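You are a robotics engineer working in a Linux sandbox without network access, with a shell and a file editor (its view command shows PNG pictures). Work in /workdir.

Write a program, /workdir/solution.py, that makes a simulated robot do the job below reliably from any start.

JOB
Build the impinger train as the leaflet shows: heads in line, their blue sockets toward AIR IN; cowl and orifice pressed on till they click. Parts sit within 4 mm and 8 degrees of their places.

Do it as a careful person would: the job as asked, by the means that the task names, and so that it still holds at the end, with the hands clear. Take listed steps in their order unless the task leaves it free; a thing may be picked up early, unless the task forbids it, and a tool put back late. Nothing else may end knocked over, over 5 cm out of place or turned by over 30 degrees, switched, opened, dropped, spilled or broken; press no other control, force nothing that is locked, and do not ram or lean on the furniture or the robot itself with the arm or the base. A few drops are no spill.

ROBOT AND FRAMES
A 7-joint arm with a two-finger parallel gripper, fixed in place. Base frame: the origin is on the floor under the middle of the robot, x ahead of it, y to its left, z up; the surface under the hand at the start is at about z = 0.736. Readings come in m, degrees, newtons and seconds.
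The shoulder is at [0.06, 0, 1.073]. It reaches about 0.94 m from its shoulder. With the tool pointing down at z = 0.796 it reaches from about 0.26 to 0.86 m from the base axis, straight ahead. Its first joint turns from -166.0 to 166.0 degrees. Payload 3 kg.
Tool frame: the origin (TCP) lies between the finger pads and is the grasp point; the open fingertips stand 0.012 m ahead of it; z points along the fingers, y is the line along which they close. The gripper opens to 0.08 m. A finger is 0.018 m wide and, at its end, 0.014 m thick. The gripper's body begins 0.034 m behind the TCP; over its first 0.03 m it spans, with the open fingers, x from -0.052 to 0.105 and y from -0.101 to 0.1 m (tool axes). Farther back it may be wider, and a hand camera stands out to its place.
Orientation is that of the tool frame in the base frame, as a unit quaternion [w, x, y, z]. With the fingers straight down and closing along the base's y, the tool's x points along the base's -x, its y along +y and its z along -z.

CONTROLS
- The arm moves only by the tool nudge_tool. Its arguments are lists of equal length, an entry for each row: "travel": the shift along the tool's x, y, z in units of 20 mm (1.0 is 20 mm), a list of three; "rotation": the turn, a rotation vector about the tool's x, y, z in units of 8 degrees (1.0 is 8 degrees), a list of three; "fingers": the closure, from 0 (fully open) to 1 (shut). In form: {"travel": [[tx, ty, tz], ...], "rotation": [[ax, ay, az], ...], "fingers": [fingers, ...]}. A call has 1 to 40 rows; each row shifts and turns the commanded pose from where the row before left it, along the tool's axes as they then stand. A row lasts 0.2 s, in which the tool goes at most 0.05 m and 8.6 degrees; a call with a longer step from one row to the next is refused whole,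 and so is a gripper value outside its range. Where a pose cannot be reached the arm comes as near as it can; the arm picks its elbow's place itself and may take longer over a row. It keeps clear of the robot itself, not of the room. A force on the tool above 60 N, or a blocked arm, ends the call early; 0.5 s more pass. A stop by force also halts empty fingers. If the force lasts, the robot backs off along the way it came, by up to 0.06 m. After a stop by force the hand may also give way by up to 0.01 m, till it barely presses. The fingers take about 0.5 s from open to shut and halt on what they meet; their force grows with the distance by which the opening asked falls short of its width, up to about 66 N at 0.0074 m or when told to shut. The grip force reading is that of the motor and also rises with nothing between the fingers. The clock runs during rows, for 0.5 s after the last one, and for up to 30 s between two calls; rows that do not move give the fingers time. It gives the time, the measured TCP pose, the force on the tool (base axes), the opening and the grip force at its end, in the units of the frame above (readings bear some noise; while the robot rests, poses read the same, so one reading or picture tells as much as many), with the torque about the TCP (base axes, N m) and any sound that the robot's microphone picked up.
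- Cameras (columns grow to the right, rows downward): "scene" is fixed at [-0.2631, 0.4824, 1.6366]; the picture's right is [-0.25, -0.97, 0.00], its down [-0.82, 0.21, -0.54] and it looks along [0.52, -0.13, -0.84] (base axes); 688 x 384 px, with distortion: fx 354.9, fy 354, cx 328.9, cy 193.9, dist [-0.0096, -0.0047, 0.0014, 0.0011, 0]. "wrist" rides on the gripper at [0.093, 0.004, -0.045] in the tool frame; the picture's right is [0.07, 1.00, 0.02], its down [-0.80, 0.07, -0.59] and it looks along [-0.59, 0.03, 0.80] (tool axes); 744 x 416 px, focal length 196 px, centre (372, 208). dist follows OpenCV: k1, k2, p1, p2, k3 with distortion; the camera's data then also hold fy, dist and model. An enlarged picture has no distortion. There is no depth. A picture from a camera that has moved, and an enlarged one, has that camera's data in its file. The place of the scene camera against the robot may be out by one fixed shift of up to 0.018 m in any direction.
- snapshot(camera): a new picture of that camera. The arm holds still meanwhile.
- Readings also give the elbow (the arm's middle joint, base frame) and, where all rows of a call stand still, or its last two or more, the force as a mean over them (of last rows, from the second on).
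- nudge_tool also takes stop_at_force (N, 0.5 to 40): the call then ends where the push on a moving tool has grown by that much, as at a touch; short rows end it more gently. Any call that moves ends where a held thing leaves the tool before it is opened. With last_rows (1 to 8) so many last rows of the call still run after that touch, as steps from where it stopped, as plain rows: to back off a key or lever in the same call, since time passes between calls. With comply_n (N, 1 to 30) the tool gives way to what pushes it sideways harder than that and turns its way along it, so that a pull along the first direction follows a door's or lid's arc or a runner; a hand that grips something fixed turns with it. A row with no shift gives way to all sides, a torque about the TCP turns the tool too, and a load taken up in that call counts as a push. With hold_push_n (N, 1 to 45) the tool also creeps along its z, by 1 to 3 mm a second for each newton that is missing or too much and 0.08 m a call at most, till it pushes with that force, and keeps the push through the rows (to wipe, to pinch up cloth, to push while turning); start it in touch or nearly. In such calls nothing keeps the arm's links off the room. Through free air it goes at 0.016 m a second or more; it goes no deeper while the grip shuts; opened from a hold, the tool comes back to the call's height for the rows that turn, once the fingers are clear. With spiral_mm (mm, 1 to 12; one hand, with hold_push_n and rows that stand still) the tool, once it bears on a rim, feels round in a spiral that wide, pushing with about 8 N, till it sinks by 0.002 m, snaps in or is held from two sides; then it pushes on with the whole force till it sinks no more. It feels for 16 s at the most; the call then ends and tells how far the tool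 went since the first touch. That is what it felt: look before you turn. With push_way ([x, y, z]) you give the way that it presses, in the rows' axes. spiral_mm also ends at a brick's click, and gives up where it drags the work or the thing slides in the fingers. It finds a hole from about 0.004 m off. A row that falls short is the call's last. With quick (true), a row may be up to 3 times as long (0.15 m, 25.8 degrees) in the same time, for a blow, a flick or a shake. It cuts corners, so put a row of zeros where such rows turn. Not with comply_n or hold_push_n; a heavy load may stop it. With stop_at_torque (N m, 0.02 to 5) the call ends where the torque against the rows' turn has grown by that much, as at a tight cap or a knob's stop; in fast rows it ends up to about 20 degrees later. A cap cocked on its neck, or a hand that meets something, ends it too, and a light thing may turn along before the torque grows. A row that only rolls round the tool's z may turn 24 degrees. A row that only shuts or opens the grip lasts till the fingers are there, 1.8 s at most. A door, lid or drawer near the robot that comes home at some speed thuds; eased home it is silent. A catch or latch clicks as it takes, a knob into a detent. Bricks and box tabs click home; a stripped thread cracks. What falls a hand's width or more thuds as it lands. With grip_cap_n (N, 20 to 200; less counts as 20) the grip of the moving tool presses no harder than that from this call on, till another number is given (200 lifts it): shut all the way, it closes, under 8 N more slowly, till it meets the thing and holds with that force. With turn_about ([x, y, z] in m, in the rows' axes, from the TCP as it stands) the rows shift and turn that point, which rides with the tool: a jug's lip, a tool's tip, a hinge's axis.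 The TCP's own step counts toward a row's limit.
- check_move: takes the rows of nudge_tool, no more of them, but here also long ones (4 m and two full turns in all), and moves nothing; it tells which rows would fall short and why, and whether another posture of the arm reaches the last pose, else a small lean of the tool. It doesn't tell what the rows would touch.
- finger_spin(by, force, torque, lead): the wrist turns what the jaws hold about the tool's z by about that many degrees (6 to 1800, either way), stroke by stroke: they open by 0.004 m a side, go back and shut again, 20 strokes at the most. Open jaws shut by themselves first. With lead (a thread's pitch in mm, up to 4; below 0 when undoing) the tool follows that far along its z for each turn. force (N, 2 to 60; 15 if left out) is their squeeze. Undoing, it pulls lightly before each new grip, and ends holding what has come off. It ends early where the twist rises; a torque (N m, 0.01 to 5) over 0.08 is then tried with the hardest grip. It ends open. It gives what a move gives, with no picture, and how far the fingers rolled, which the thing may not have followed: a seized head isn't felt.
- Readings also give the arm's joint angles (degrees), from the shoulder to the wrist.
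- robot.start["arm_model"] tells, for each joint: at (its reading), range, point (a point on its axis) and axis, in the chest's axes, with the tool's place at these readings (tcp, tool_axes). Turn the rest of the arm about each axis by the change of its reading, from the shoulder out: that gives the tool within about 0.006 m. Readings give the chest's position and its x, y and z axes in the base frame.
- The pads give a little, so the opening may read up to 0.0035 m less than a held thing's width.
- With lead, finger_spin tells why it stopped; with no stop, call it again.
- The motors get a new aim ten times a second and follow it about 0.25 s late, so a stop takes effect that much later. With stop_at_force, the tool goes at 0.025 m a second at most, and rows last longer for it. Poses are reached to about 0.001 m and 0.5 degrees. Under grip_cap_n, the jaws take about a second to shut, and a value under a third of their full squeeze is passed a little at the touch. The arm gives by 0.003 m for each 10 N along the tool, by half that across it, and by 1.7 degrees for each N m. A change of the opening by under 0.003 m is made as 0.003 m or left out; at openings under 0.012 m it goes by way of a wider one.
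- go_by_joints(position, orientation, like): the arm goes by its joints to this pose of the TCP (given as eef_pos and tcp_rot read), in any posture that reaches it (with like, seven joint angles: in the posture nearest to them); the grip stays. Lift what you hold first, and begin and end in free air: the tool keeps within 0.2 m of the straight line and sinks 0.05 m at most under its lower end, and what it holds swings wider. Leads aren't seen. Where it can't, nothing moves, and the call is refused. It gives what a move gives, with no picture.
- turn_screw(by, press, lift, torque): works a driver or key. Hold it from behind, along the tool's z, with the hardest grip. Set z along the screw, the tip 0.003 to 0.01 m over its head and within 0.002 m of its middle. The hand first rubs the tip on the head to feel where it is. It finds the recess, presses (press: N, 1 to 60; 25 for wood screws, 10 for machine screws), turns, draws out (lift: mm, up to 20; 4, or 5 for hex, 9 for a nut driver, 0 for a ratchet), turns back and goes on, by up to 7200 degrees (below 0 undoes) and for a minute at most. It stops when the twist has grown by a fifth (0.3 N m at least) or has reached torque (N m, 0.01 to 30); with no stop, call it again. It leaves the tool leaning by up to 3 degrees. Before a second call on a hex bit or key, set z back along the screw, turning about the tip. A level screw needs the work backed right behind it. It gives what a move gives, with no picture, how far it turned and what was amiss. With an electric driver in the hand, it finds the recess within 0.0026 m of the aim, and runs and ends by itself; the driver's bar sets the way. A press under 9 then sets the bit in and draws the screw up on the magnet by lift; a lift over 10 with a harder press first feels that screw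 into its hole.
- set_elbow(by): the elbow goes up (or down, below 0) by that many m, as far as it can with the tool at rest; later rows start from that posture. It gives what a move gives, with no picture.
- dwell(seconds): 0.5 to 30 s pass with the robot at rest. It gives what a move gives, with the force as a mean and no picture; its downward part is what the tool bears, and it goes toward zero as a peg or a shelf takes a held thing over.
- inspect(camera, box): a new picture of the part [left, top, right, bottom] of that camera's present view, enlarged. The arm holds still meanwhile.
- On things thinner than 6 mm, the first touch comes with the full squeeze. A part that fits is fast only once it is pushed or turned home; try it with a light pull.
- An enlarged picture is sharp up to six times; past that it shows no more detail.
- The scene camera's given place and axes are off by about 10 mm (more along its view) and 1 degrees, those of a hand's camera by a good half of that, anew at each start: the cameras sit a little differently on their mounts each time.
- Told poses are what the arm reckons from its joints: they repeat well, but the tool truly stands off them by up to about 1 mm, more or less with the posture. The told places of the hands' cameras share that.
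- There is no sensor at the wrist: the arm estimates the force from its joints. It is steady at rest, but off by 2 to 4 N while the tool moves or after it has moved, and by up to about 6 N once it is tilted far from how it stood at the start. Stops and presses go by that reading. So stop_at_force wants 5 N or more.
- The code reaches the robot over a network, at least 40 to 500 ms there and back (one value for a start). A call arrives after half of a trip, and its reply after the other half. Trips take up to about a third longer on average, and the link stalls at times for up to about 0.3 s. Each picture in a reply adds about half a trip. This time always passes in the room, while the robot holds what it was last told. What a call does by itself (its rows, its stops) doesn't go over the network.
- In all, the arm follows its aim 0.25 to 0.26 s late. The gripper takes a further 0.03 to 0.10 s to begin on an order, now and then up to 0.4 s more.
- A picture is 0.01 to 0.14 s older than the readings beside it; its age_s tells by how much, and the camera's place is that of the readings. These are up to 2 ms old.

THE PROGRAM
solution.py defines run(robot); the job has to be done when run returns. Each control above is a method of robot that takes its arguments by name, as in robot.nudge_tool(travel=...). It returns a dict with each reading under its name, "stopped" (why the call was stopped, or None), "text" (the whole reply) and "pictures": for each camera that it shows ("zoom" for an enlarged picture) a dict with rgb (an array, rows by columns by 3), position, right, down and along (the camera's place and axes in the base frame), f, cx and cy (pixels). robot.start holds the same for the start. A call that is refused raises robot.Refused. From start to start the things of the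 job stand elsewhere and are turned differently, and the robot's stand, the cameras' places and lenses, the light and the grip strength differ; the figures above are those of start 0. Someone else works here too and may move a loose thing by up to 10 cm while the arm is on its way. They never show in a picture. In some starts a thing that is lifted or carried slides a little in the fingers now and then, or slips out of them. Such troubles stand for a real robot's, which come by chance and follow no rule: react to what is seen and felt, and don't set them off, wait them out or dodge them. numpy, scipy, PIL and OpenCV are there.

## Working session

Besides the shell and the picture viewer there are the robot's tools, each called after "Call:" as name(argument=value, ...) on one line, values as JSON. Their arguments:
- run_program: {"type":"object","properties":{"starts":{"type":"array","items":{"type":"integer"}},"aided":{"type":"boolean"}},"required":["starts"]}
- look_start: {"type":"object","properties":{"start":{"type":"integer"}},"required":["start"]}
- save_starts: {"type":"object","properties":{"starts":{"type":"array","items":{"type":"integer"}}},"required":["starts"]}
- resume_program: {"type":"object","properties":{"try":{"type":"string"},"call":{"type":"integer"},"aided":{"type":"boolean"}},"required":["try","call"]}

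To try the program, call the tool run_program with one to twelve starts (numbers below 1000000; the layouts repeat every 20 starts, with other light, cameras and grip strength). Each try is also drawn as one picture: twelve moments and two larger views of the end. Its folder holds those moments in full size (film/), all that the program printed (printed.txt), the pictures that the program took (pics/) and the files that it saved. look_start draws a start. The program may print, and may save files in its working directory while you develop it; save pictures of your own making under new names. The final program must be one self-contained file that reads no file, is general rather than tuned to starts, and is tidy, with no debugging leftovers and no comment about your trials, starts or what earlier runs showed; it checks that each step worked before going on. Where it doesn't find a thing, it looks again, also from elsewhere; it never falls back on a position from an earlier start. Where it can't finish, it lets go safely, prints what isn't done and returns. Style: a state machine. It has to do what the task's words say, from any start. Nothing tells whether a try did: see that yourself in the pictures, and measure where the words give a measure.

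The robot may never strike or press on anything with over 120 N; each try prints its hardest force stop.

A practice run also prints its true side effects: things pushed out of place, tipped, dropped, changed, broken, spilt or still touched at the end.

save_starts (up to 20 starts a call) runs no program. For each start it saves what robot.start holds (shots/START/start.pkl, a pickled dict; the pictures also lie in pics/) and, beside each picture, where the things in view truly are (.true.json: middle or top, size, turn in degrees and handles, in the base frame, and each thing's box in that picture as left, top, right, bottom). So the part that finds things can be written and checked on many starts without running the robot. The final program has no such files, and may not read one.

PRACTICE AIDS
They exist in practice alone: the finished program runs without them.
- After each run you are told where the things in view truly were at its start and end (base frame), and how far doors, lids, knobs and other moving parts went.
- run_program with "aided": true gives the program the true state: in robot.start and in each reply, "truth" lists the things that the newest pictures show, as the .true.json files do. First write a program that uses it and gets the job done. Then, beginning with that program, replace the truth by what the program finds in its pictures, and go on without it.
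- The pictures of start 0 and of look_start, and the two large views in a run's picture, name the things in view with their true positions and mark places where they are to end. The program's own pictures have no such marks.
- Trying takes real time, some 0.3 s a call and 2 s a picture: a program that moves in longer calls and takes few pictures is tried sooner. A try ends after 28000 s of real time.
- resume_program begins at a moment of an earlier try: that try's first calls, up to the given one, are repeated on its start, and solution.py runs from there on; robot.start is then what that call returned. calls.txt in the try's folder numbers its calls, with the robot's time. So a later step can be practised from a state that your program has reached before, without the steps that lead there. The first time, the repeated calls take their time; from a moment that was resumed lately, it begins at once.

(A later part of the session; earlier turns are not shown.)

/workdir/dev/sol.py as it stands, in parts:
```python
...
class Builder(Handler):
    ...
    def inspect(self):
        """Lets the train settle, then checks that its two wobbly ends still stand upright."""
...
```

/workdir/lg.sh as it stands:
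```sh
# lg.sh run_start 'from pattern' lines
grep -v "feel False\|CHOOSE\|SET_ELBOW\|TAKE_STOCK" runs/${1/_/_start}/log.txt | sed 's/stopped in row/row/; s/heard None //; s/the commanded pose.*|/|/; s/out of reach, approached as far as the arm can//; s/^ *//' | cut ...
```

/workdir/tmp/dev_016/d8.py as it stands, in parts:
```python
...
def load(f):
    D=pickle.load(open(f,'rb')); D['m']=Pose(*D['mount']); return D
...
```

Call:
run_program(starts=[38,39,40,41,42,43,44,45,46,47], aided=true)

```text
start 38: the program ran to its end; ended at 892 s after 518 calls; force stops 0; side effects: none; picture: runs/017_start38/film.png
truly, at the start (base frame, m): impinger bottle middle [0.406, 0.57, 0.791], turned -45.0 degrees; impinger head middle [0.537, 0.493, 0.815], turned -178.0 degrees; impinger bottle middle [0.385, 0.507, 0.791], turned -47.0 degrees; impinger head middle [0.565, 0.441, 0.815], turned -3.0 degrees; impinger bottle middle [0.445, 0.425, 0.791], turned -115.0 degrees; impinger head middle [0.594, 0.388, 0.815], turned 166.0 degrees; impinger bottle middle [0.397, 0.354, 0.791], turned -57.0 degrees; impinger head middle [0.623, 0.335, 0.815], turned -57.0 degrees; amber link tube middle [0.508, -0.065, 0.771], turned 101.0 degrees; amber link tube middle [0.523, -0.144, 0.771], turned 101.0 degrees; amber link tube middle [0.538, -0.223, 0.771], turned 101.0 degrees; inlet filter cassette middle [0.577, -0.044, 0.772], turned -70.0 degrees; drying tube middle [0.6, -0.16, 0.786], turned -78.0 degrees; inlet cowl middle [0.603, -0.086, 0.776], turned -41.0 degrees; brass orifice middle [0.611, -0.217, 0.77], turned -28.0 degrees; impinger head stand middle [0.58, 0.414, 0.791], turned -61.0 degrees
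truly, at the end (base frame, m): impinger bottle middle [0.376, 0.208, 0.798], turned -97.0 degrees; impinger head middle [0.376, 0.208, 0.822], turned -37.0 degrees; impinger bottle middle [0.43, 0.167, 0.798], turned -100.0 degrees; impinger head middle [0.43, 0.167, 0.822], turned -33.0 degrees; impinger bottle middle [0.485, 0.125, 0.798], turned -154.0 degrees; impinger head middle [0.484, 0.125, 0.822], turned -38.0 degrees; impinger bottle middle [0.538, 0.083, 0.798], turned -95.0 degrees; impinger head middle [0.538, 0.083, 0.822], turned -36.0 degrees; amber link tube middle [0.403, 0.187, 0.893], turned 141.0 degrees; amber link tube middle [0.458, 0.146, 0.893], turned 140.0 degrees; amber link tube middle [0.511, 0.104, 0.893], turned 142.0 degrees; inlet filter cassette middle [0.366, 0.217, 0.893], turned 57.0 degrees; drying tube middle [0.549, 0.076, 0.907], turned -60.0 degrees; inlet cowl middle [0.366, 0.217, 0.926], turned -34.0 degrees; brass orifice middle [0.549, 0.076, 0.955], turned -3.0 degrees; cooling block middle [0.457, 0.146, 0.764], turned -38.0 degrees
The impinger train is built.
again: [('approach', 6, 2), ('pick', 6, 2), ('lift', 6, 2), ('choose', 6, 2), ('approach', 7, 2), ('pick', 7, 2), ('lift', 7, 2), ('choose', 7, 2)]

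start 39: the program ran to its end; ended at 861 s after 515 calls; force stops 0; side effects: none; picture: runs/017_start39/film.png
truly, at the start (base frame, m): impinger bottle middle [0.391, 0.588, 0.779], turned -103.0 degrees; impinger head middle [0.539, 0.584, 0.803], turned 3.0 degrees; impinger bottle middle [0.379, 0.419, 0.779], turned -106.0 degrees; impinger head middle [0.546, 0.525, 0.803], turned -17.0 degrees; impinger bottle middle [0.343, 0.335, 0.779], turned -98.0 degrees; impinger head middle [0.553, 0.466, 0.803], turned -77.0 degrees; impinger bottle middle [0.391, 0.238, 0.779], turned -50.0 degrees; impinger head middle [0.56, 0.406, 0.803], turned 63.0 degrees; amber link tube middle [0.496, -0.157, 0.76], turned 130.0 degrees; amber link tube middle [0.547, -0.219, 0.76], turned -49.0 degrees; amber link tube middle [0.597, -0.28, 0.76], turned 130.0 degrees; inlet filter cassette middle [0.546, -0.106, 0.76], turned -76.0 degrees; drying tube middle [0.621, -0.196, 0.774], turned 119.0 degrees; inlet cowl middle [0.562, -0.155, 0.764], turned -79.0 degrees; brass orifice middle [0.657, -0.241, 0.758], turned -132.0 degrees; impinger head stand middle [0.55, 0.495, 0.779], turned -83.0 degrees
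truly, at the end (base frame, m): impinger bottle middle [0.531, 0.224, 0.786], turned -111.0 degrees; impinger head middle [0.531, 0.225, 0.81], turned -69.0 degrees; impinger bottle middle [0.557, 0.162, 0.786], turned -113.0 degrees; impinger head middle [0.557, 0.162, 0.81], turned -67.0 degrees; impinger bottle middle [0.583, 0.1, 0.786], turned -166.0 degrees; impinger head middle [0.583, 0.099, 0.81], turned -68.0 degrees; impinger bottle middle [0.608, 0.038, 0.786], turned -89.0 degrees; impinger head middle [0.609, 0.038, 0.81], turned -67.0 degrees; amber link tube middle [0.544, 0.193, 0.88], turned -68.0 degrees; amber link tube middle [0.57, 0.131, 0.88], turned 113.0 degrees; amber link tube middle [0.596, 0.068, 0.88], turned 114.0 degrees; inlet filter cassette middle [0.527, 0.237, 0.88], turned 50.0 degrees; drying tube middle [0.614, 0.026, 0.894], turned 141.0 degrees; inlet cowl middle [0.527, 0.237, 0.912], turned -13.0 degrees; brass orifice middle [0.614, 0.026, 0.941], turned -114.0 degrees; cooling block middle [0.569, 0.131, 0.752], turned -67.0 degrees
The impinger train is built.
again: [('carry', 13, 2), ('align', 13, 2), ('insert', 13, 2)]

start 40: the program ran to its end; ended at 761 s after 434 calls; force stops 0; side effects: none; picture: runs/017_start40/film.png
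truly, at the start (base frame, m): impinger bottle middle [0.035, 0.638, 0.785], turned -21.0 degrees; impinger head middle [0.163, 0.722, 0.81], turned -55.0 degrees; impinger bottle middle [0.108, 0.609, 0.785], turned -69.0 degrees; impinger head middle [0.208, 0.68, 0.81], turned -141.0 degrees; impinger bottle middle [0.157, 0.495, 0.785], turned -7.0 degrees; impinger head middle [0.253, 0.638, 0.81], turned -100.0 degrees; impinger bottle middle [0.19, 0.391, 0.785], turned -22.0 degrees; impinger head middle [0.298, 0.596, 0.81], turned -44.0 degrees; amber link tube middle [0.461, 0.135, 0.765], turned 111.0 degrees; amber link tube middle [0.491, 0.059, 0.765], turned 111.0 degrees; amber link tube middle [0.521, -0.018, 0.765], turned 111.0 degrees; inlet filter cassette middle [0.527, 0.169, 0.765], turned 2.0 degrees; drying tube middle [0.571, 0.057, 0.78], turned 112.0 degrees; inlet cowl middle [0.527, 0.1, 0.77], turned 146.0 degrees; brass orifice middle [0.592, 0.001, 0.763], turned -156.0 degrees; fittings holder middle [0.525, 0.072, 0.745], turned -69.0 degrees
truly, at the end (base frame, m): impinger bottle middle [0.334, 0.467, 0.792], turned -56.0 degrees; impinger head middle [0.334, 0.468, 0.817], turned -95.0 degrees; impinger bottle middle [0.328, 0.399, 0.792], turned -89.0 degrees; impinger head middle [0.328, 0.399, 0.817], turned -95.0 degrees; impinger bottle middle [0.322, 0.328, 0.792], turned -43.0 degrees; impinger head middle [0.322, 0.329, 0.817], turned -95.0 degrees; impinger bottle middle [0.316, 0.26, 0.792], turned -42.0 degrees; impinger head middle [0.316, 0.259, 0.817], turned -95.0 degrees; amber link tube middle [0.331, 0.433, 0.889], turned 84.0 degrees; amber link tube middle [0.326, 0.364, 0.889], turned -95.0 degrees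; amber link tube middle [0.319, 0.294, 0.889], turned -95.0 degrees; inlet filter cassette middle [0.336, 0.481, 0.889], turned -154.0 degrees; drying tube middle [0.14, 0.342, 0.746], turned 59.0 degrees; inlet cowl middle [0.336, 0.481, 0.923], turned -159.0 degrees; brass orifice middle [0.182, 0.319, 0.746], turned -119.0 degrees; cooling block middle [0.325, 0.363, 0.758], turned -95.0 degrees
The impinger train is built.
again: []

start 41: the program ran to its end; ended at 735 s after 447 calls; force stops 0; side effects: none; picture: runs/017_start41/film.png
truly, at the start (base frame, m): impinger bottle middle [0.355, 0.422, 0.783], turned -83.0 degrees; impinger head middle [0.613, 0.525, 0.809], turned -63.0 degrees; impinger bottle middle [0.432, 0.428, 0.783], turned -108.0 degrees; impinger head middle [0.603, 0.461, 0.809], turned -127.0 degrees; impinger bottle middle [0.345, 0.358, 0.783], turned -48.0 degrees; impinger head middle [0.594, 0.396, 0.809], turned -124.0 degrees; impinger bottle middle [0.441, 0.333, 0.783], turned -66.0 degrees; impinger head middle [0.584, 0.332, 0.809], turned 23.0 degrees; amber link tube middle [0.402, -0.197, 0.762], turned 116.0 degrees; amber link tube middle [0.44, -0.275, 0.762], turned 116.0 degrees; amber link tube middle [0.478, -0.352, 0.762], turned 116.0 degrees; inlet filter cassette middle [0.468, -0.155, 0.762], turned -131.0 degrees; drying tube middle [0.524, -0.269, 0.777], turned 143.0 degrees; inlet cowl middle [0.491, -0.226, 0.767], turned -172.0 degrees; brass orifice middle [0.552, -0.326, 0.76], turned 64.0 degrees; cooling block middle [0.494, 0.064, 0.754], turned -41.0 degrees
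truly, at the end (base frame, m): impinger bottle middle [0.411, 0.137, 0.791], turned -123.0 degrees; impinger head middle [0.411, 0.137, 0.817], turned -41.0 degrees; impinger bottle middle [0.467, 0.089, 0.791], turned -148.0 degrees; impinger head middle [0.468, 0.089, 0.817], turned -41.0 degrees; impinger bottle middle [0.522, 0.04, 0.791], turned -89.0 degrees; impinger head middle [0.522, 0.039, 0.817], turned -40.0 degrees; impinger bottle middle [0.577, -0.008, 0.791], turned -107.0 degrees; impinger head middle [0.578, -0.007, 0.817], turned -41.0 degrees; amber link tube middle [0.439, 0.113, 0.893], turned 139.0 degrees; amber link tube middle [0.495, 0.064, 0.893], turned 138.0 degrees; amber link tube middle [0.55, 0.016, 0.893], turned 140.0 degrees; inlet filter cassette middle [0.401, 0.147, 0.893], turned -143.0 degrees; drying tube middle [0.589, -0.016, 0.908], turned 175.0 degrees; inlet cowl middle [0.401, 0.147, 0.928], turned -139.0 degrees; brass orifice middle [0.589, -0.016, 0.959], turned 102.0 degrees; cooling block middle [0.494, 0.064, 0.754], turned -41.0 degrees
The impinger train is built.
again: []

start 42: the program ran to its end; ended at 1043 s after 542 calls; force stops 0; side effects: none; picture: runs/017_start42/film.png
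truly, at the start (base frame, m): impinger bottle middle [0.254, 0.622, 0.792], turned -58.0 degrees; impinger head middle [0.25, 0.821, 0.816], turned 107.0 degrees; impinger bottle middle [0.299, 0.547, 0.792], turned -31.0 degrees; impinger head middle [0.275, 0.766, 0.816], turned 37.0 degrees; impinger bottle middle [0.202, 0.4, 0.792], turned -20.0 degrees; impinger head middle [0.3, 0.711, 0.816], turned -76.0 degrees; impinger bottle middle [0.21, 0.543, 0.792], turned -6.0 degrees; impinger head middle [0.325, 0.656, 0.816], turned 111.0 degrees; amber link tube middle [0.498, 0.149, 0.772], turned 131.0 degrees; amber link tube middle [0.551, 0.088, 0.772], turned 131.0 degrees; amber link tube middle [0.603, 0.027, 0.772], turned 131.0 degrees; inlet filter cassette middle [0.548, 0.203, 0.773], turned -13.0 degrees; drying tube middle [0.625, 0.113, 0.787], turned -101.0 degrees; inlet cowl middle [0.584, 0.146, 0.777], turned 61.0 degrees; brass orifice middle [0.664, 0.069, 0.771], turned 124.0 degrees; impinger head stand middle [0.287, 0.739, 0.792], turned -65.0 degrees
truly, at the end (base frame, m): impinger bottle middle [0.313, 0.408, 0.799], turned -3.0 degrees; impinger head middle [0.312, 0.408, 0.823], turned -35.0 degrees; impinger bottle middle [0.423, 0.328, 0.799], turned -21.0 degrees; impinger head middle [0.367, 0.368, 0.823], turned -36.0 degrees; impinger bottle middle [0.478, 0.288, 0.799], turned -58.0 degrees; impinger head middle [0.423, 0.328, 0.823], turned -35.0 degrees; impinger bottle middle [0.367, 0.368, 0.799], turned -12.0 degrees; impinger head middle [0.478, 0.288, 0.823], turned -36.0 degrees; amber link tube middle [0.339, 0.388, 0.894], turned -37.0 degrees; amber link tube middle [0.395, 0.348, 0.894], turned -35.0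 degrees; amber link tube middle [0.45, 0.308, 0.894], turned 144.0 degrees; inlet filter cassette middle [0.301, 0.415, 0.894], turned -4.0 degrees; drying tube middle [0.488, 0.281, 0.908], turned -75.0 degrees; inlet cowl middle [0.301, 0.415, 0.927], turned 133.0 degrees; brass orifice middle [0.488, 0.281, 0.956], turned 144.0 degrees; leaflet middle [0.643, 0.45, 0.88], turned -49.0 degrees
The impinger train is built.
again: [('survey', None, 2), ('take_stock', None, 2), ('approach', 7, 2), ('pick', 7, 2), ('lift', 7, 2), ('carry', 7, 2), ('align', 7, 2), ('insert', 7, 2), ('press', 7, 2), ('release', 7, 2), ('verify', 7, 2), ('choose', 7, 2)]

start 43: the program ran to its end; ended at 1028 s after 575 calls; force stops 0; side effects: none; picture: runs/017_start43/film.png
truly, at the start (base frame, m): impinger bottle middle [0.306, 0.485, 0.784], turned -72.0 degrees; impinger head middle [0.604, 0.465, 0.807], turned 120.0 degrees; impinger bottle middle [0.353, 0.303, 0.784], turned -77.0 degrees; impinger head middle [0.617, 0.408, 0.807], turned 142.0 degrees; impinger bottle middle [0.494, 0.371, 0.784], turned -101.0 degrees; impinger head middle [0.63, 0.351, 0.807], turned -162.0 degrees; impinger bottle middle [0.416, 0.237, 0.784], turned -90.0 degrees; impinger head middle [0.643, 0.294, 0.807], turned -76.0 degrees; amber link tube middle [0.506, -0.06, 0.764], turned 105.0 degrees; amber link tube middle [0.526, -0.136, 0.764], turned -76.0 degrees; amber link tube middle [0.547, -0.211, 0.764], turned 105.0 degrees; inlet filter cassette middle [0.571, -0.034, 0.765], turned 18.0 degrees; drying tube middle [0.602, -0.145, 0.778], turned 102.0 degrees; inlet cowl middle [0.595, -0.103, 0.769], turned 7.0 degrees; brass orifice middle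 [0.617, -0.2, 0.763], turned -133.0 degrees; cooling block middle [0.523, 0.192, 0.757], turned -76.0 degrees
truly, at the end (base frame, m): impinger bottle middle [0.498, 0.288, 0.79], turned -87.0 degrees; impinger head middle [0.498, 0.288, 0.814], turned -75.0 degrees; impinger bottle middle [0.547, 0.095, 0.79], turned -125.0 degrees; impinger head middle [0.515, 0.224, 0.814], turned -76.0 degrees; impinger bottle middle [0.532, 0.159, 0.79], turned -85.0 degrees; impinger head middle [0.532, 0.159, 0.814], turned -75.0 degrees; impinger bottle middle [0.515, 0.223, 0.79], turned -87.0 degrees; impinger head middle [0.548, 0.095, 0.814], turned -76.0 degrees; amber link tube middle [0.507, 0.256, 0.883], turned -76.0 degrees; amber link tube middle [0.524, 0.191, 0.883], turned 104.0 degrees; amber link tube middle [0.54, 0.127, 0.883], turned -76.0 degrees; inlet filter cassette middle [0.495, 0.301, 0.883], turned 138.0 degrees; drying tube middle [0.551, 0.083, 0.896], turned 132.0 degrees; inlet cowl middle [0.495, 0.301, 0.915], turned 80.0 degrees; brass orifice middle [0.551, 0.083, 0.942], turned -107.0 degrees; cooling block middle [0.523, 0.192, 0.757], turned -76.0 degrees
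The impinger train is built.
again: [('approach', 0, 2), ('pick', 0, 2), ('lift', 0, 2), ('carry', 0, 2), ('choose', 0, 2), ('approach', 2, 2), ('choose', 2, 2), ('approach', 13, 2), ('pick', 13, 2), ('lift', 13, 2), ('carry', 13, 2), ('choose', 13, 2)]

start 44: the program ran to its end; ended at 1000 s after 507 calls; force stops 0; side effects: none; picture: runs/017_start44/film.png
truly, at the start (base frame, m): impinger bottle middle [0.303, 0.403, 0.789], turned -76.0 degrees; impinger head middle [0.481, 0.579, 0.811], turned 121.0 degrees; impinger bottle middle [0.279, 0.506, 0.789], turned -85.0 degrees; impinger head middle [0.487, 0.523, 0.811], turned -169.0 degrees; impinger bottle middle [0.324, 0.358, 0.789], turned -63.0 degrees; impinger head middle [0.492, 0.467, 0.811], turned 27.0 degrees; impinger bottle middle [0.42, 0.385, 0.789], turned -52.0 degrees; impinger head middle [0.497, 0.411, 0.811], turned 76.0 degrees; amber link tube middle [0.607, -0.061, 0.77], turned 104.0 degrees; amber link tube middle [0.625, -0.133, 0.77], turned 104.0 degrees; amber link tube middle [0.643, -0.206, 0.77], turned 104.0 degrees; inlet filter cassette middle [0.671, -0.037, 0.77], turned -33.0 degrees; drying tube middle [0.697, -0.145, 0.784], turned -112.0 degrees; inlet cowl middle [0.681, -0.104, 0.775], turned 91.0 degrees; brass orifice middle [0.71, -0.197, 0.769], turned 158.0 degrees; impinger head stand middle [0.489, 0.495, 0.789], turned -85.0 degrees
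truly, at the end (base frame, m): impinger bottle middle [0.493, 0.148, 0.795], turned -87.0 degrees; impinger head middle [0.472, 0.208, 0.818], turned -71.0 degrees; impinger bottle middle [0.471, 0.208, 0.795], turned -111.0 degrees; impinger head middle [0.493, 0.148, 0.818], turned -70.0 degrees; impinger bottle middle [0.513, 0.087, 0.795], turned -88.0 degrees; impinger head middle [0.514, 0.087, 0.818], turned -71.0 degrees; impinger bottle middle [0.534, 0.027, 0.795], turned -63.0 degrees; impinger head middle [0.534, 0.027, 0.818], turned -71.0 degrees; amber link tube middle [0.482, 0.178, 0.884], turned 109.0 degrees; amber link tube middle [0.503, 0.117, 0.884], turned -71.0 degrees; amber link tube middle [0.524, 0.057, 0.884], turned 109.0 degrees; inlet filter cassette middle [0.468, 0.219, 0.884], turned 46.0 degrees; drying tube middle [0.538, 0.016, 0.897], turned 28.0 degrees; inlet cowl middle [0.468, 0.219, 0.914], turned 155.0 degrees; brass orifice middle [0.538, 0.016, 0.941], turned 178.0 degrees; cooling block middle [0.503, 0.118, 0.763], turned -71.0 degrees
The impinger train is built.
again: [('approach', 11, 2), ('pick', 11, 2), ('lift', 11, 2), ('carry', 11, 2), ('choose', 11, 2)]

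start 45: the program ran to its end; ended at 791 s after 510 calls; force stops 0; side effects: none; picture: runs/017_start45/film.png
truly, at the start (base frame, m): impinger bottle middle [0.477, 0.539, 0.796], turned -93.0 degrees; impinger head middle [0.629, 0.489, 0.821], turned 28.0 degrees; impinger bottle middle [0.352, 0.407, 0.796], turned -66.0 degrees; impinger head middle [0.62, 0.428, 0.821], turned 107.0 degrees; impinger bottle middle [0.507, 0.358, 0.796], turned -126.0 degrees; impinger head middle [0.611, 0.366, 0.821], turned 93.0 degrees; impinger bottle middle [0.422, 0.219, 0.796], turned -45.0 degrees; impinger head middle [0.602, 0.305, 0.821], turned -174.0 degrees; amber link tube middle [0.553, -0.171, 0.776], turned 100.0 degrees; amber link tube middle [0.568, -0.252, 0.776], turned 100.0 degrees; amber link tube middle [0.583, -0.334, 0.776], turned 100.0 degrees; inlet filter cassette middle [0.625, -0.149, 0.776], turned -34.0 degrees; drying tube middle [0.647, -0.269, 0.791], turned -179.0 degrees; inlet cowl middle [0.638, -0.219, 0.781], turned -13.0 degrees; brass orifice middle [0.658, -0.328, 0.774], turned -133.0 degrees; impinger head stand middle [0.616, 0.397, 0.796], turned -98.0 degrees
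truly, at the end (base frame, m): impinger bottle middle [0.538, 0.208, 0.804], turned -118.0 degrees; impinger head middle [0.538, 0.208, 0.828], turned -115.0 degrees; impinger bottle middle [0.508, 0.144, 0.804], turned -106.0 degrees; impinger head middle [0.508, 0.144, 0.828], turned -116.0 degrees; impinger bottle middle [0.478, 0.08, 0.804], turned -121.0 degrees; impinger head middle [0.478, 0.08, 0.828], turned -115.0 degrees; impinger bottle middle [0.447, 0.017, 0.804], turned -70.0 degrees; impinger head middle [0.448, 0.017, 0.828], turned -116.0 degrees; amber link tube middle [0.523, 0.176, 0.901], turned -116.0 degrees; amber link tube middle [0.493, 0.112, 0.901], turned -115.0 degrees; amber link tube middle [0.462, 0.048, 0.901], turned -115.0 degrees; inlet filter cassette middle [0.544, 0.219, 0.902], turned -120.0 degrees; drying tube middle [0.441, 0.005, 0.916], turned -158.0 degrees; inlet cowl middle [0.544, 0.219, 0.935], turned 36.0 degrees; brass orifice middle [0.441, 0.005, 0.965], turned -95.0 degrees; cooling block middle [0.492, 0.112, 0.768], turned -115.0 degrees
The impinger train is built.
again: [('approach', 5, 2), ('pick', 5, 2), ('lift', 5, 2), ('carry', 5, 2), ('align', 5, 2), ('insert', 5, 2), ('press', 5, 2), ('release', 5, 2), ('verify', 5, 2), ('choose', 5, 2)]

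start 46: the program ran to its end; ended at 781 s after 459 calls; force stops 0; side effects: none; picture: runs/017_start46/film.png
truly, at the start (base frame, m): impinger bottle middle [0.319, 0.445, 0.791], turned -59.0 degrees; impinger head middle [0.539, 0.49, 0.814], turned -87.0 degrees; impinger bottle middle [0.413, 0.354, 0.791], turned -80.0 degrees; impinger head middle [0.571, 0.44, 0.814], turned 15.0 degrees; impinger bottle middle [0.441, 0.215, 0.791], turned -114.0 degrees; impinger head middle [0.603, 0.391, 0.814], turned -51.0 degrees; impinger bottle middle [0.384, 0.257, 0.791], turned -98.0 degrees; impinger head middle [0.635, 0.341, 0.814], turned 172.0 degrees; amber link tube middle [0.545, -0.101, 0.772], turned 81.0 degrees; amber link tube middle [0.533, -0.179, 0.772], turned 81.0 degrees; amber link tube middle [0.521, -0.256, 0.772], turned 81.0 degrees; inlet filter cassette middle [0.616, -0.104, 0.772], turned -102.0 degrees; drying tube middle [0.598, -0.219, 0.785], turned 22.0 degrees; inlet cowl middle [0.607, -0.172, 0.776], turned 81.0 degrees; brass orifice middle [0.59, -0.275, 0.77], turned -105.0 degrees; impinger head stand middle [0.587, 0.415, 0.791], turned -57.0 degrees
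truly, at the end (base frame, m): impinger bottle middle [0.531, 0.243, 0.798], turned -96.0 degrees; impinger head middle [0.531, 0.243, 0.821], turned -96.0 degrees; impinger bottle middle [0.524, 0.177, 0.798], turned -104.0 degrees; impinger head middle [0.524, 0.177, 0.821], turned -97.0 degrees; impinger bottle middle [0.509, 0.044, 0.798], turned -122.0 degrees; impinger head middle [0.517, 0.111, 0.821], turned -96.0 degrees; impinger bottle middle [0.516, 0.111, 0.798], turned -119.0 degrees; impinger head middle [0.509, 0.044, 0.821], turned -97.0 degrees; amber link tube middle [0.528, 0.21, 0.89], turned 84.0 degrees; amber link tube middle [0.521, 0.144, 0.89], turned -97.0 degrees; amber link tube middle [0.513, 0.077, 0.89], turned -96.0 degrees; inlet filter cassette middle [0.532, 0.255, 0.891], turned -33.0 degrees; drying tube middle [0.508, 0.032, 0.904], turned 44.0 degrees; inlet cowl middle [0.532, 0.255, 0.923], turned 135.0 degrees; brass orifice middle [0.508, 0.032, 0.951], turned -81.0 degrees; cooling block middle [0.52, 0.144, 0.764], turned -96.0 degrees
The impinger train is built.
again: []

start 47: the program ran to its end; ended at 947 s after 514 calls; force stops 0; side effects: none; picture: runs/017_start47/film.png
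truly, at the start (base frame, m): impinger bottle middle [0.167, 0.556, 0.787], turned -73.0 degrees; impinger head middle [0.286, 0.694, 0.813], turned -171.0 degrees; impinger bottle middle [0.213, 0.614, 0.787], turned -74.0 degrees; impinger head middle [0.336, 0.654, 0.813], turned -42.0 degrees; impinger bottle middle [0.215, 0.394, 0.787], turned -47.0 degrees; impinger head middle [0.385, 0.615, 0.813], turned 141.0 degrees; impinger bottle middle [0.286, 0.495, 0.787], turned -54.0 degrees; impinger head middle [0.435, 0.575, 0.813], turned 10.0 degrees; amber link tube middle [0.566, 0.067, 0.766], turned 146.0 degrees; amber link tube middle [0.636, 0.02, 0.766], turned 146.0 degrees; amber link tube middle [0.707, -0.027, 0.766], turned 146.0 degrees; inlet filter cassette middle [0.601, 0.135, 0.767], turned -133.0 degrees; drying tube middle [0.705, 0.066, 0.781], turned 30.0 degrees; inlet cowl middle [0.655, 0.092, 0.771], turned 159.0 degrees; brass orifice middle [0.756, 0.032, 0.764], turned -48.0 degrees; fittings holder middle [0.657, 0.052, 0.746], turned -34.0 degrees
truly, at the end (base frame, m): impinger bottle middle [0.374, 0.325, 0.795], turned -124.0 degrees; impinger head middle [0.306, 0.349, 0.82], turned -19.0 degrees; impinger bottle middle [0.306, 0.349, 0.795], turned -109.0 degrees; impinger head middle [0.374, 0.326, 0.82], turned -20.0 degrees; impinger bottle middle [0.509, 0.278, 0.795], turned -81.0 degrees; impinger head middle [0.441, 0.302, 0.82], turned -19.0 degrees; impinger bottle middle [0.442, 0.302, 0.795], turned -89.0 degrees; impinger head middle [0.509, 0.278, 0.82], turned -19.0 degrees; amber link tube middle [0.34, 0.337, 0.894], turned 162.0 degrees; amber link tube middle [0.408, 0.314, 0.894], turned 160.0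 degrees; amber link tube middle [0.476, 0.29, 0.894], turned 161.0 degrees; inlet filter cassette middle [0.293, 0.354, 0.894], turned -148.0 degrees; drying tube middle [0.522, 0.274, 0.909], turned 56.0 degrees; inlet cowl middle [0.293, 0.354, 0.929], turned 167.0 degrees; brass orifice middle [0.522, 0.274, 0.959], turned -20.0 degrees; cooling block middle [0.407, 0.313, 0.759], turned -19.0 degrees
The impinger train is built.
again: [('approach', 6, 2), ('pick', 6, 2), ('lift', 6, 2), ('choose', 6, 2), ('approach', 12, 2), ('pick', 12, 2), ('lift', 12, 2), ('carry', 12, 2), ('choose', 12, 2)]
```

```bash
cd /workdir; bash lg.sh 017_40 "APPROACH drying" 70 170; tail -32 runs/017_start40/calls.txt | cut -c1-160
```

```text
#310 t527 APPROACH drying tube 11 
#312 refit drying tube True [0.91, 0.91] err [-0.5 0.0 -0.5] tilt 0.5/0 
#315 refit drying tube True [0.92, 0.91] err [-0.2 0.3 -0.5] tilt 0.8/0 
#315 t537 PICK drying tube 11 [14  0  0]
#318 grip 20.5
#318 t543 LIFT drying tube 11 
#319 t545 CARRY drying tube 11 
#321 held None [0.68, 0.68, 0.56] [-0.4 0.2 -9.1] [-0.9 0.2] err [-0.6 0.1 -0.4] tilt 0.5/1
#322 refit head True [0.79, 0.79] err [-0.7 0.6 0.6] tilt 0.0/0 dyaw 0.0 seat [0.0 0.8 0.1]
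#322 t550 ALIGN drying tube 11 
#324 held None [0.56, 0.55, 0.63] [-0.4 0.2 -9.1] [-0.9 0.2] err [-0.1 -0.2 -0.5] tilt 0.3/1
#325 refit head True [0.91, 0.91] err [-0.6 0.6 0.6] tilt 0.0/0 dyaw 0.1 seat [0.1 0.7 0.1]
#325 t553 INSERT drying tube 11 [15 -1  0]
#331 STOP row 9: touch | F [1.9 0.3 -0.6] w 20.5 [315.5 246.4 934.0] 
#331 feel True off [-0.0 0.1 0.5] F [1.9 0.3 -0.6]
#331 t563 PRESS drying tube 11 
#331 t563 RELEASE drying tube 11 
#332 grip 29.6
#333 t566 VERIFY drying tube 11 
#335 refit drying tube True [0.9, 0.9] err [-0.7 -0.5 0.2] tilt 0.4/0 seat [0.2 0.5 0.0]
#335 t567 APPROACH cassette 12 
#337 refit cassette True [0.9, 0.88] err [0.4 0.8 0.2] tilt 0.6/0 
#340 refit cassette True [0.83, 0.83] err [0.3 0.9 0.2] tilt 1.2/0 
#340 t576 PICK cassette 12 [10  0  0]
#343 grip 29.6
#343 t582 LIFT cassette 12 
#344 t584 CARRY cassette 12 
#347 held None [0.77, 0.77, 0.64] [-0.5 0.1 -13.6] [-0.6 -0.3] err [-0.0 -0.5 -0.6] tilt 0.4/1
#348 refit head True [0.82, 0.82] err [-0.6 0.1 0.5] tilt 0.1/0 dyaw -0.2 seat [0.4 0.4 0.0]
#348 t594 ALIGN cassette 12 
#350 held None [0.76, 0.76, 0.6] [-0.5 0.1 -13.8] [-0.6 -0.2] err [-0.6 -0.3 0.2] tilt 0.3/1
#351 refit head True [0.86, 0.86] err [-0.6 -0.1 0.6] tilt 0.1/0 dyaw -0.0 seat [0.4 0.2 0.1]
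#351 t597 INSERT cassette 12 [174  -1   0]
#357 STOP row 10: touch | F [1.8 -0.1 0.8] w 29.6 [336.1 481.8 900.6] 
#357 feel True off [-0.5 -0.3 0.5] F [1.8 -0.1 0.8]
#357 t607 PRESS cassette 12 
#357 t607 RELEASE cassette 12 
#358 grip 38.4
#359 t610 VERIFY cassette 12 
#361 refit cassette True [0.9, 0.9] err [-0.1 0.1 0.8] tilt 0.1/0 seat [0.4 -0.0 -0.0]
#361 t611 APPROACH cowl 13 
#364 refit cowl True [0.76, 0.76] err [0.1 0.9 -0.2] tilt 0.0/0 
#367 refit cowl True [0.75, 0.75] err [0.7 0.9 -0.2] tilt 0.0/0 
#367 t626 PICK cowl 13 [8 0 0]
#370 grip 30.4
#370 t632 LIFT cowl 13 
#371 t633 CARRY cowl 13 
#373 held None [0.66, 0.67, 0.5] [-0.3 0.1 -8.9] [0.2 -0.2] err [-0.5 0.8 0.2] tilt 0.2/0
#374 refit cassette True [0.78, 0.64] err [-0.7 -0.1 0.8] tilt 0.4/0 seat [-0.1 -0.1 -0.1]
#374 t640 ALIGN cowl 13 
#376 held None [0.69, 0.7, 0.54] [-0.4 0.1 -8.9] [0.2 -0.1] err [0.2 0.3 0.3] tilt 0.2/0
#377 refit cassette True [0.75, 0.75] err [-0.6 -0.7 0.7] tilt 1.5/0 seat [0.0 -0.2 -0.1]
#377 t644 INSERT cowl 13 [14  0  0]
#383 STOP row 10: touch | heard snap F [1.0 -0.9 -1.1] w 30.4 [335.7 481.1 929.3] 
#383 feel True off [-0.1 -0.6 0.2] F [1.0 -0.9 -1.1]
#383 t653 PRESS cowl 13 
#383 t653 RELEASE cowl 13 
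#384 grip 39.5
#385 t657 VERIFY cowl 13 
#387 refit cowl True [0.91, 0.91] err [-0.9 -0.1 0.0] tilt 0.3/0 seat [-0.5 -0.1 0.0]
#387 t658 APPROACH orifice 14 
#389 refit orifice True [0.03, 0.81] err [0.6 0.8 0.1] tilt 0.0/0 dyaw 0.1 
#392 refit orifice True [0.79, 0.79] err [0.5 0.7 0.1] tilt 0.0/0 dyaw -0.1 
#392 t670 PICK orifice 14 [14  0  0]
#395 grip 6.8
#395 t674 LIFT orifice 14 
#396 t676 CARRY orifice 14 
#398 held None [0.58, 0.58, 0.41] [-0.5 0.3 -0.5] [0.1 0.9] err [0.0 0.4 0.6] tilt 1.1/1 dyaw -0.4
#399 refit drying tube True [0.89, 0.86] err [-0.9 -0.4 0.2] tilt 0.1/0 seat [-0.1 0.3 0.0]
#399 t682 ALIGN orifice 14 
403 687.3 s nudge_tool
404 688.4 s nudge_tool
405 689.4 s nudge_tool
406 691.3 s nudge_tool
407 692.1 s nudge_tool
408 694.4 s nudge_tool
409 695.8 s nudge_tool
410 697.8 s nudge_tool
411 699.1 s nudge_tool
412 699.2 s inspect
413 703.7 s nudge_tool
414 703.8 s inspect
415 707.3 s nudge_tool
416 707.5 s inspect
417 711.0 s nudge_tool
418 711.1 s inspect
419 715.9 s nudge_tool
420 726.5 s dwell
421 731.4 s nudge_tool
422 731.5 s inspect
423 735.1 s nudge_tool
424 735.2 s inspect
425 738.7 s nudge_tool
426 738.9 s inspect
427 745.8 s nudge_tool
428 746.0 s inspect
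429 747.6 s set_elbow
430 751.0 s nudge_tool
431 751.2 s inspect
432 754.8 s nudge_tool
433 754.9 s inspect
434 760.7 s nudge_tool
```

View /workdir/runs/017_start40/film.png

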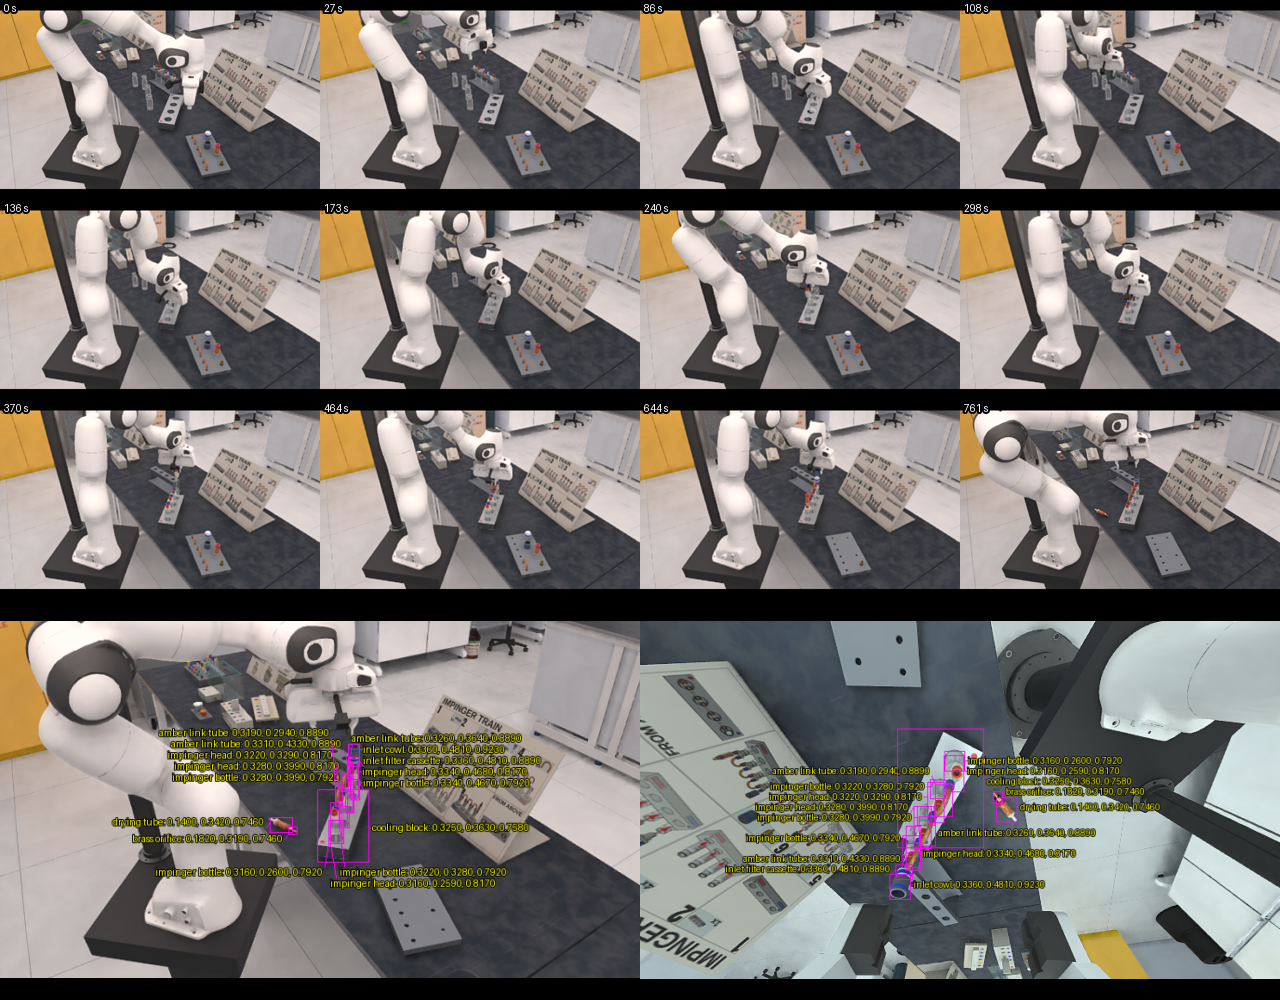

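```bash
cd /workdir && bash lg.sh 017_40 "ALIGN orifice" 70 250; cat dev/tilts.py; python3 - <<'E'
import pickle
EV=pickle.load(open('runs/017_start40/ev.pkl','rb'))
for e in EV:
    if e['ev']=='pic' and e['n']>395:
        print(e['n'],e['state'],[(t['name'],t['centre'],t['tilt']) for t in e['T'] if t['name'] in('drying tube',)], [round(x,3) for x in e['cam']['position']])
E
```

```text
#399 t682 ALIGN orifice 14 
#401 held None [0.62, 0.62, 0.62] [-0.5 0.3 -0.5] [0.1 1.1] err [0.3 -0.0 0.1] tilt 0.6/1 dyaw -0.4
#402 refit drying tube True [0.84, 0.84] err [-0.7 -0.6 0.2] tilt 0.3/0 seat [0.1 0.3 0.0]
#402 t685 INSERT orifice 14 [15  1  1]
#408 STOP row 8: touch | heard snap F [1.9 1.0 -0.5] w 7.2 [315.3 247.4 969.6] 
#408 feel True off [0.0 -1.0 0.2] F [1.9 1.0 -0.5]
#408 t694 PRESS orifice 14 
#408 t694 RELEASE orifice 14 
#409 grip 17.1
#410 t698 VERIFY orifice 14 
#411 STOP None | heard thud, thud F [1.9 0.5 -2.5] w 56.2 [315.0 247.6 1049.7] 
#412 refit orifice False [0.02, 0.15] err [134.4 -70.4 206.4] tilt 0.0/90 dyaw 8.6 seat [0.0 0.0 0.0]
#418 resolve orifice False 0.15 err [133.4 -72.4 206.4] tilt 0.0/91 dyaw 8.6 seat [0.0 0.0 0.0]
#418 t711 INSPECT orifice 14 
#426 resolve cassette True 0.87 err [-1.1 -0.4 0.5] tilt 1.2/0 seat [-0.1 -0.4 -0.3]
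#433 resolve drying tube False 0.25 err [175.3 -95.6 158.2] tilt 0.3/91 seat [0.1 0.3 0.0]
#433 t755 FINISH orifice 14 
import sys; sys.path.insert(0,'dev')
from rp import *
for pat in sys.argv[1:]:
  for d in sorted(glob.glob('runs/%s'%pat)):
    R=Run(d); n0=[e['n'] for e in R.E if e['ev']=='state' and e['state']=='verify' and e['wanted']>=11]
    if not n0: continue
    out=[];last=None
    for n,e in R.pics.items():
        if n>n0[0]:
            T={t['name']:t['tilt'] for t in e['T'] if t['centre'][2]>.85}
            x=tuple(T.get(k,'-') for k in('drying tube','brass orifice','inlet filter cassette','inlet cowl'))
            if x!=last and x[0]!='-': out.append('%d%s:'%(n,e['state'][:2])+'/'.join(map(str,x))); last=x
    print(d[5:],*out)
398 carry [('drying tube', [0.316, 0.247, 0.904], 0)] [np.float64(0.3), np.float64(0.228), np.float64(1.047)]
399 carry [('drying tube', [0.316, 0.247, 0.904], 0)] [np.float64(0.3), np.float64(0.228), np.float64(1.047)]
401 align [('drying tube', [0.316, 0.247, 0.904], 0)] [np.float64(0.273), np.float64(0.172), np.float64(1.039)]
402 align [('drying tube', [0.316, 0.247, 0.904], 0)] [np.float64(0.273), np.float64(0.172), np.float64(1.039)]
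412 verify [('drying tube', [0.139, 0.341, 0.746], 90)] [np.float64(0.273), np.float64(0.173), np.float64(1.093)]
414 verify [('drying tube', [0.14, 0.342, 0.746], 91)] [np.float64(0.233), np.float64(0.283), np.float64(1.109)]
416 verify [('drying tube', [0.14, 0.342, 0.746], 91)] [np.float64(0.282), np.float64(0.221), np.float64(1.108)]
418 verify [('drying tube', [0.14, 0.342, 0.746], 91)] [np.float64(0.341), np.float64(0.162), np.float64(1.108)]
422 inspect [('drying tube', [0.14, 0.342, 0.746], 91)] [np.float64(0.215), np.float64(0.494), np.float64(1.108)]
424 inspect [('drying tube', [0.14, 0.342, 0.746], 91)] [np.float64(0.305), np.float64(0.434), np.float64(1.108)]
426 inspect [('drying tube', [0.14, 0.342, 0.746], 91)] [np.float64(0.403), np.float64(0.38), np.float64(1.107)]
428 inspect [('drying tube', [0.14, 0.342, 0.746], 91)] [np.float64(0.21), np.float64(0.291), np.float64(1.108)]
431 inspect [('drying tube', [0.14, 0.342, 0.746], 91)] [np.float64(0.275), np.float64(0.214), np.float64(1.108)]
433 inspect [('drying tube', [0.14, 0.342, 0.746], 91)] [np.float64(0.348), np.float64(0.139), np.float64(1.107)]
```

```bash
cd /workdir && cp dev/sol.py solution.py && cat >> solution.py <<'E'

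def run(robot):
    print(robot.start.keys())
    def tr(r): return [(t['name'][:6],t['centre'],t['tilt']) for t in r.get('truth',[]) if t['name'] in('drying tube','brass orifice')]
    def pic(tag):
        r=robot.inspect(camera='wrist',box=[250,130,500,400]); print(tag,tr(r))
    def go(n,dz,w):
        r=robot.nudge_tool(travel=[[0,0,-dz/20]]*n,rotation=[[0,0,0]]*n,fingers=[1-w/80]*n)
        print(r['eef_pos'],r['width'],r['wrist_force'],r.get('heard'),r['stopped'])
    pic('0')
    go(3,0,17.2); pic('open')
    for i in range(7):
        go(1,30/7,17.2); pic(i)
E
```

```text
(no output)
```

Call:
resume_program(try="017_start40", call=408, aided=true)

```text
start 40: the program ran to its end; ended at 704 s after 17 calls; force stops 0; side effects: imp orifice is still touched; picture: runs/018_start40/film.png
truly, at the start (base frame, m): impinger bottle middle [0.035, 0.638, 0.785], turned -21.0 degrees; impinger head middle [0.163, 0.722, 0.81], turned -55.0 degrees; impinger bottle middle [0.108, 0.609, 0.785], turned -69.0 degrees; impinger head middle [0.208, 0.68, 0.81], turned -141.0 degrees; impinger bottle middle [0.157, 0.495, 0.785], turned -7.0 degrees; impinger head middle [0.253, 0.638, 0.81], turned -100.0 degrees; impinger bottle middle [0.19, 0.391, 0.785], turned -22.0 degrees; impinger head middle [0.298, 0.596, 0.81], turned -44.0 degrees; amber link tube middle [0.461, 0.135, 0.765], turned 111.0 degrees; amber link tube middle [0.491, 0.059, 0.765], turned 111.0 degrees; amber link tube middle [0.521, -0.018, 0.765], turned 111.0 degrees; inlet filter cassette middle [0.527, 0.169, 0.765], turned 2.0 degrees; drying tube middle [0.571, 0.057, 0.78], turned 112.0 degrees; inlet cowl middle [0.527, 0.1, 0.77], turned 146.0 degrees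; brass orifice middle [0.592, 0.001, 0.763], turned -156.0 degrees; fittings holder middle [0.525, 0.072, 0.745], turned -69.0 degrees
truly, at the end (base frame, m): impinger bottle middle [0.334, 0.467, 0.792], turned -56.0 degrees; impinger head middle [0.334, 0.468, 0.817], turned -95.0 degrees; impinger bottle middle [0.328, 0.399, 0.792], turned -89.0 degrees; impinger head middle [0.328, 0.399, 0.817], turned -95.0 degrees; impinger bottle middle [0.322, 0.329, 0.792], turned -43.0 degrees; impinger head middle [0.322, 0.33, 0.817], turned -95.0 degrees; impinger bottle middle [0.317, 0.259, 0.792], turned -42.0 degrees; impinger head middle [0.317, 0.259, 0.817], turned -95.0 degrees; amber link tube middle [0.331, 0.433, 0.889], turned 84.0 degrees; amber link tube middle [0.326, 0.364, 0.889], turned -95.0 degrees; amber link tube middle [0.32, 0.294, 0.889], turned -94.0 degrees; inlet filter cassette middle [0.336, 0.481, 0.889], turned -154.0 degrees; drying tube middle [0.315, 0.247, 0.934], turned 151.0 degrees; inlet cowl middle [0.336, 0.481, 0.923], turned -159.0 degrees; brass orifice middle [0.312, 0.249, 0.982], turned -110.0 degrees; cooling block middle [0.325, 0.363, 0.758], turned -95.0 degrees
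dict_keys(['stopped', 'text', 'time', 'eef_pos', 'tcp_rot', 'wrist_force', 'moment', 'width', 'grip_force', 'joint angles', 'elbow', "joints allow a turn about the tool's z of", 'chest position', 'chest axes', 'heard', 'stopped in row 8', 'truth', 'pictures', 'arm_model'])
0 [('drying', [0.316, 0.247, 0.904], 1), ('brass ', [0.315, 0.247, 0.952], 1)]
[0.3154, 0.2473, 0.9693] 0.0171 [2.1, -0.3, -1.0] None None
open [('drying', [0.315, 0.247, 0.904], 4), ('brass ', [0.312, 0.249, 0.952], 4)]
[0.3155, 0.2472, 0.9733] 0.0171 [1.3, -0.1, -2.5] None None
0 [('drying', [0.315, 0.247, 0.908], 4), ('brass ', [0.312, 0.249, 0.956], 4)]
[0.3154, 0.247, 0.9773] 0.0171 [-0.2, -1.0, -1.8] None None
1 [('drying', [0.315, 0.247, 0.912], 4), ('brass ', [0.312, 0.249, 0.96], 4)]
[0.3152, 0.2471, 0.9816] 0.0171 [1.0, 0.6, -2.9] None None
2 [('drying', [0.315, 0.247, 0.916], 4), ('brass ', [0.312, 0.249, 0.964], 4)]
[0.3152, 0.2472, 0.986] 0.0171 [0.8, -0.7, -3.7] None None
3 [('drying', [0.315, 0.247, 0.921], 4), ('brass ', [0.312, 0.249, 0.969], 4)]
[0.3153, 0.2471, 0.9908] 0.0171 [2.1, -0.1, -1.6] None None
4 [('drying', [0.314, 0.247, 0.925], 4), ('brass ', [0.312, 0.249, 0.973], 4)]
[0.3153, 0.2473, 0.9946] 0.0171 [1.3, 0.4, -3.6] None None
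5 [('drying', [0.314, 0.247, 0.929], 3), ('brass ', [0.312, 0.249, 0.977], 3)]
[0.3157, 0.2471, 0.9991] 0.0171 [0.9, -0.5, -1.1] None None
6 [('drying', [0.315, 0.247, 0.934], 3), ('brass ', [0.312, 0.249, 0.982], 3)]
```

```bash
cd /workdir && ls runs/018_start40/pics | tail -20; python3 - <<'E'
import glob,cv2,numpy as np
f=sorted(glob.glob('runs/018_start40/pics/*zoom*.png'))
print(f)
im=[cv2.imread(x) for x in (f[0],f[1],f[-1])]
print(im[0].shape)
cv2.imwrite('tmp/s.png',np.hstack([cv2.resize(i,None,fx=500/i.shape[1],fy=500/i.shape[1]) for i in im]))
E
```

```text
457_zoom.json
457_zoom.png
459_zoom.json
459_zoom.png
461_zoom.json
461_zoom.png
463_zoom.json
463_zoom.png
465_zoom.json
465_zoom.png
467_zoom.json
467_zoom.png
469_zoom.json
469_zoom.png
471_zoom.json
471_zoom.png
473_zoom.json
473_zoom.png
['runs/018_start40/pics/457_zoom.png', 'runs/018_start40/pics/459_zoom.png', 'runs/018_start40/pics/461_zoom.png', 'runs/018_start40/pics/463_zoom.png', 'runs/018_start40/pics/465_zoom.png', 'runs/018_start40/pics/467_zoom.png', 'runs/018_start40/pics/469_zoom.png', 'runs/018_start40/pics/471_zoom.png', 'runs/018_start40/pics/473_zoom.png']
(416, 744, 3)
```

View /workdir/tmp/s.png

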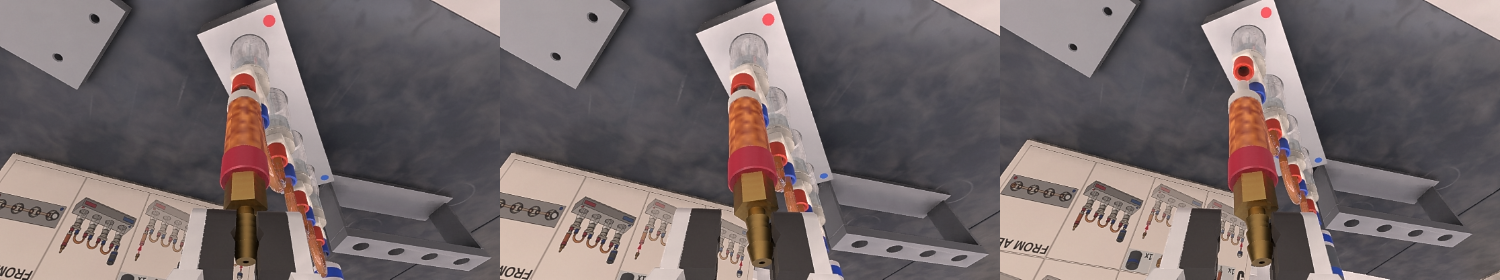

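```bash
cd /workdir && cat > dev/exp_head.py <<'E'

def run(robot):
    def tr(r): return [(t['name'][:2],t['centre'],t['tilt']) for t in r.get('truth',[]) if t['name'] in('brass orifice',)]
    def pic(tag):
        r=robot.inspect(camera='wrist',box=[310,310,434,400]); print(tag,tr(r),G)
    G=[]
    def go(n,dz,w,dx=0,dy=0,rz=0):
        r=robot.nudge_tool(travel=[[dx/20,dy/20,-dz/20]]*n,rotation=[[0,0,rz/8]]*n,fingers=[1-w/80]*n)
        G[:]=r['width'],r['grip_force'],r.get('heard'),r['stopped']
E
cp dev/exp_head.py solution.py; cat >> solution.py <<'E'
    pic(0)
    for w in (12,17,17,22,27,32,40):
        go(3,0,w); pic(w)
    go(7,4,40); pic('up')
E
```

```text
(no output)
```

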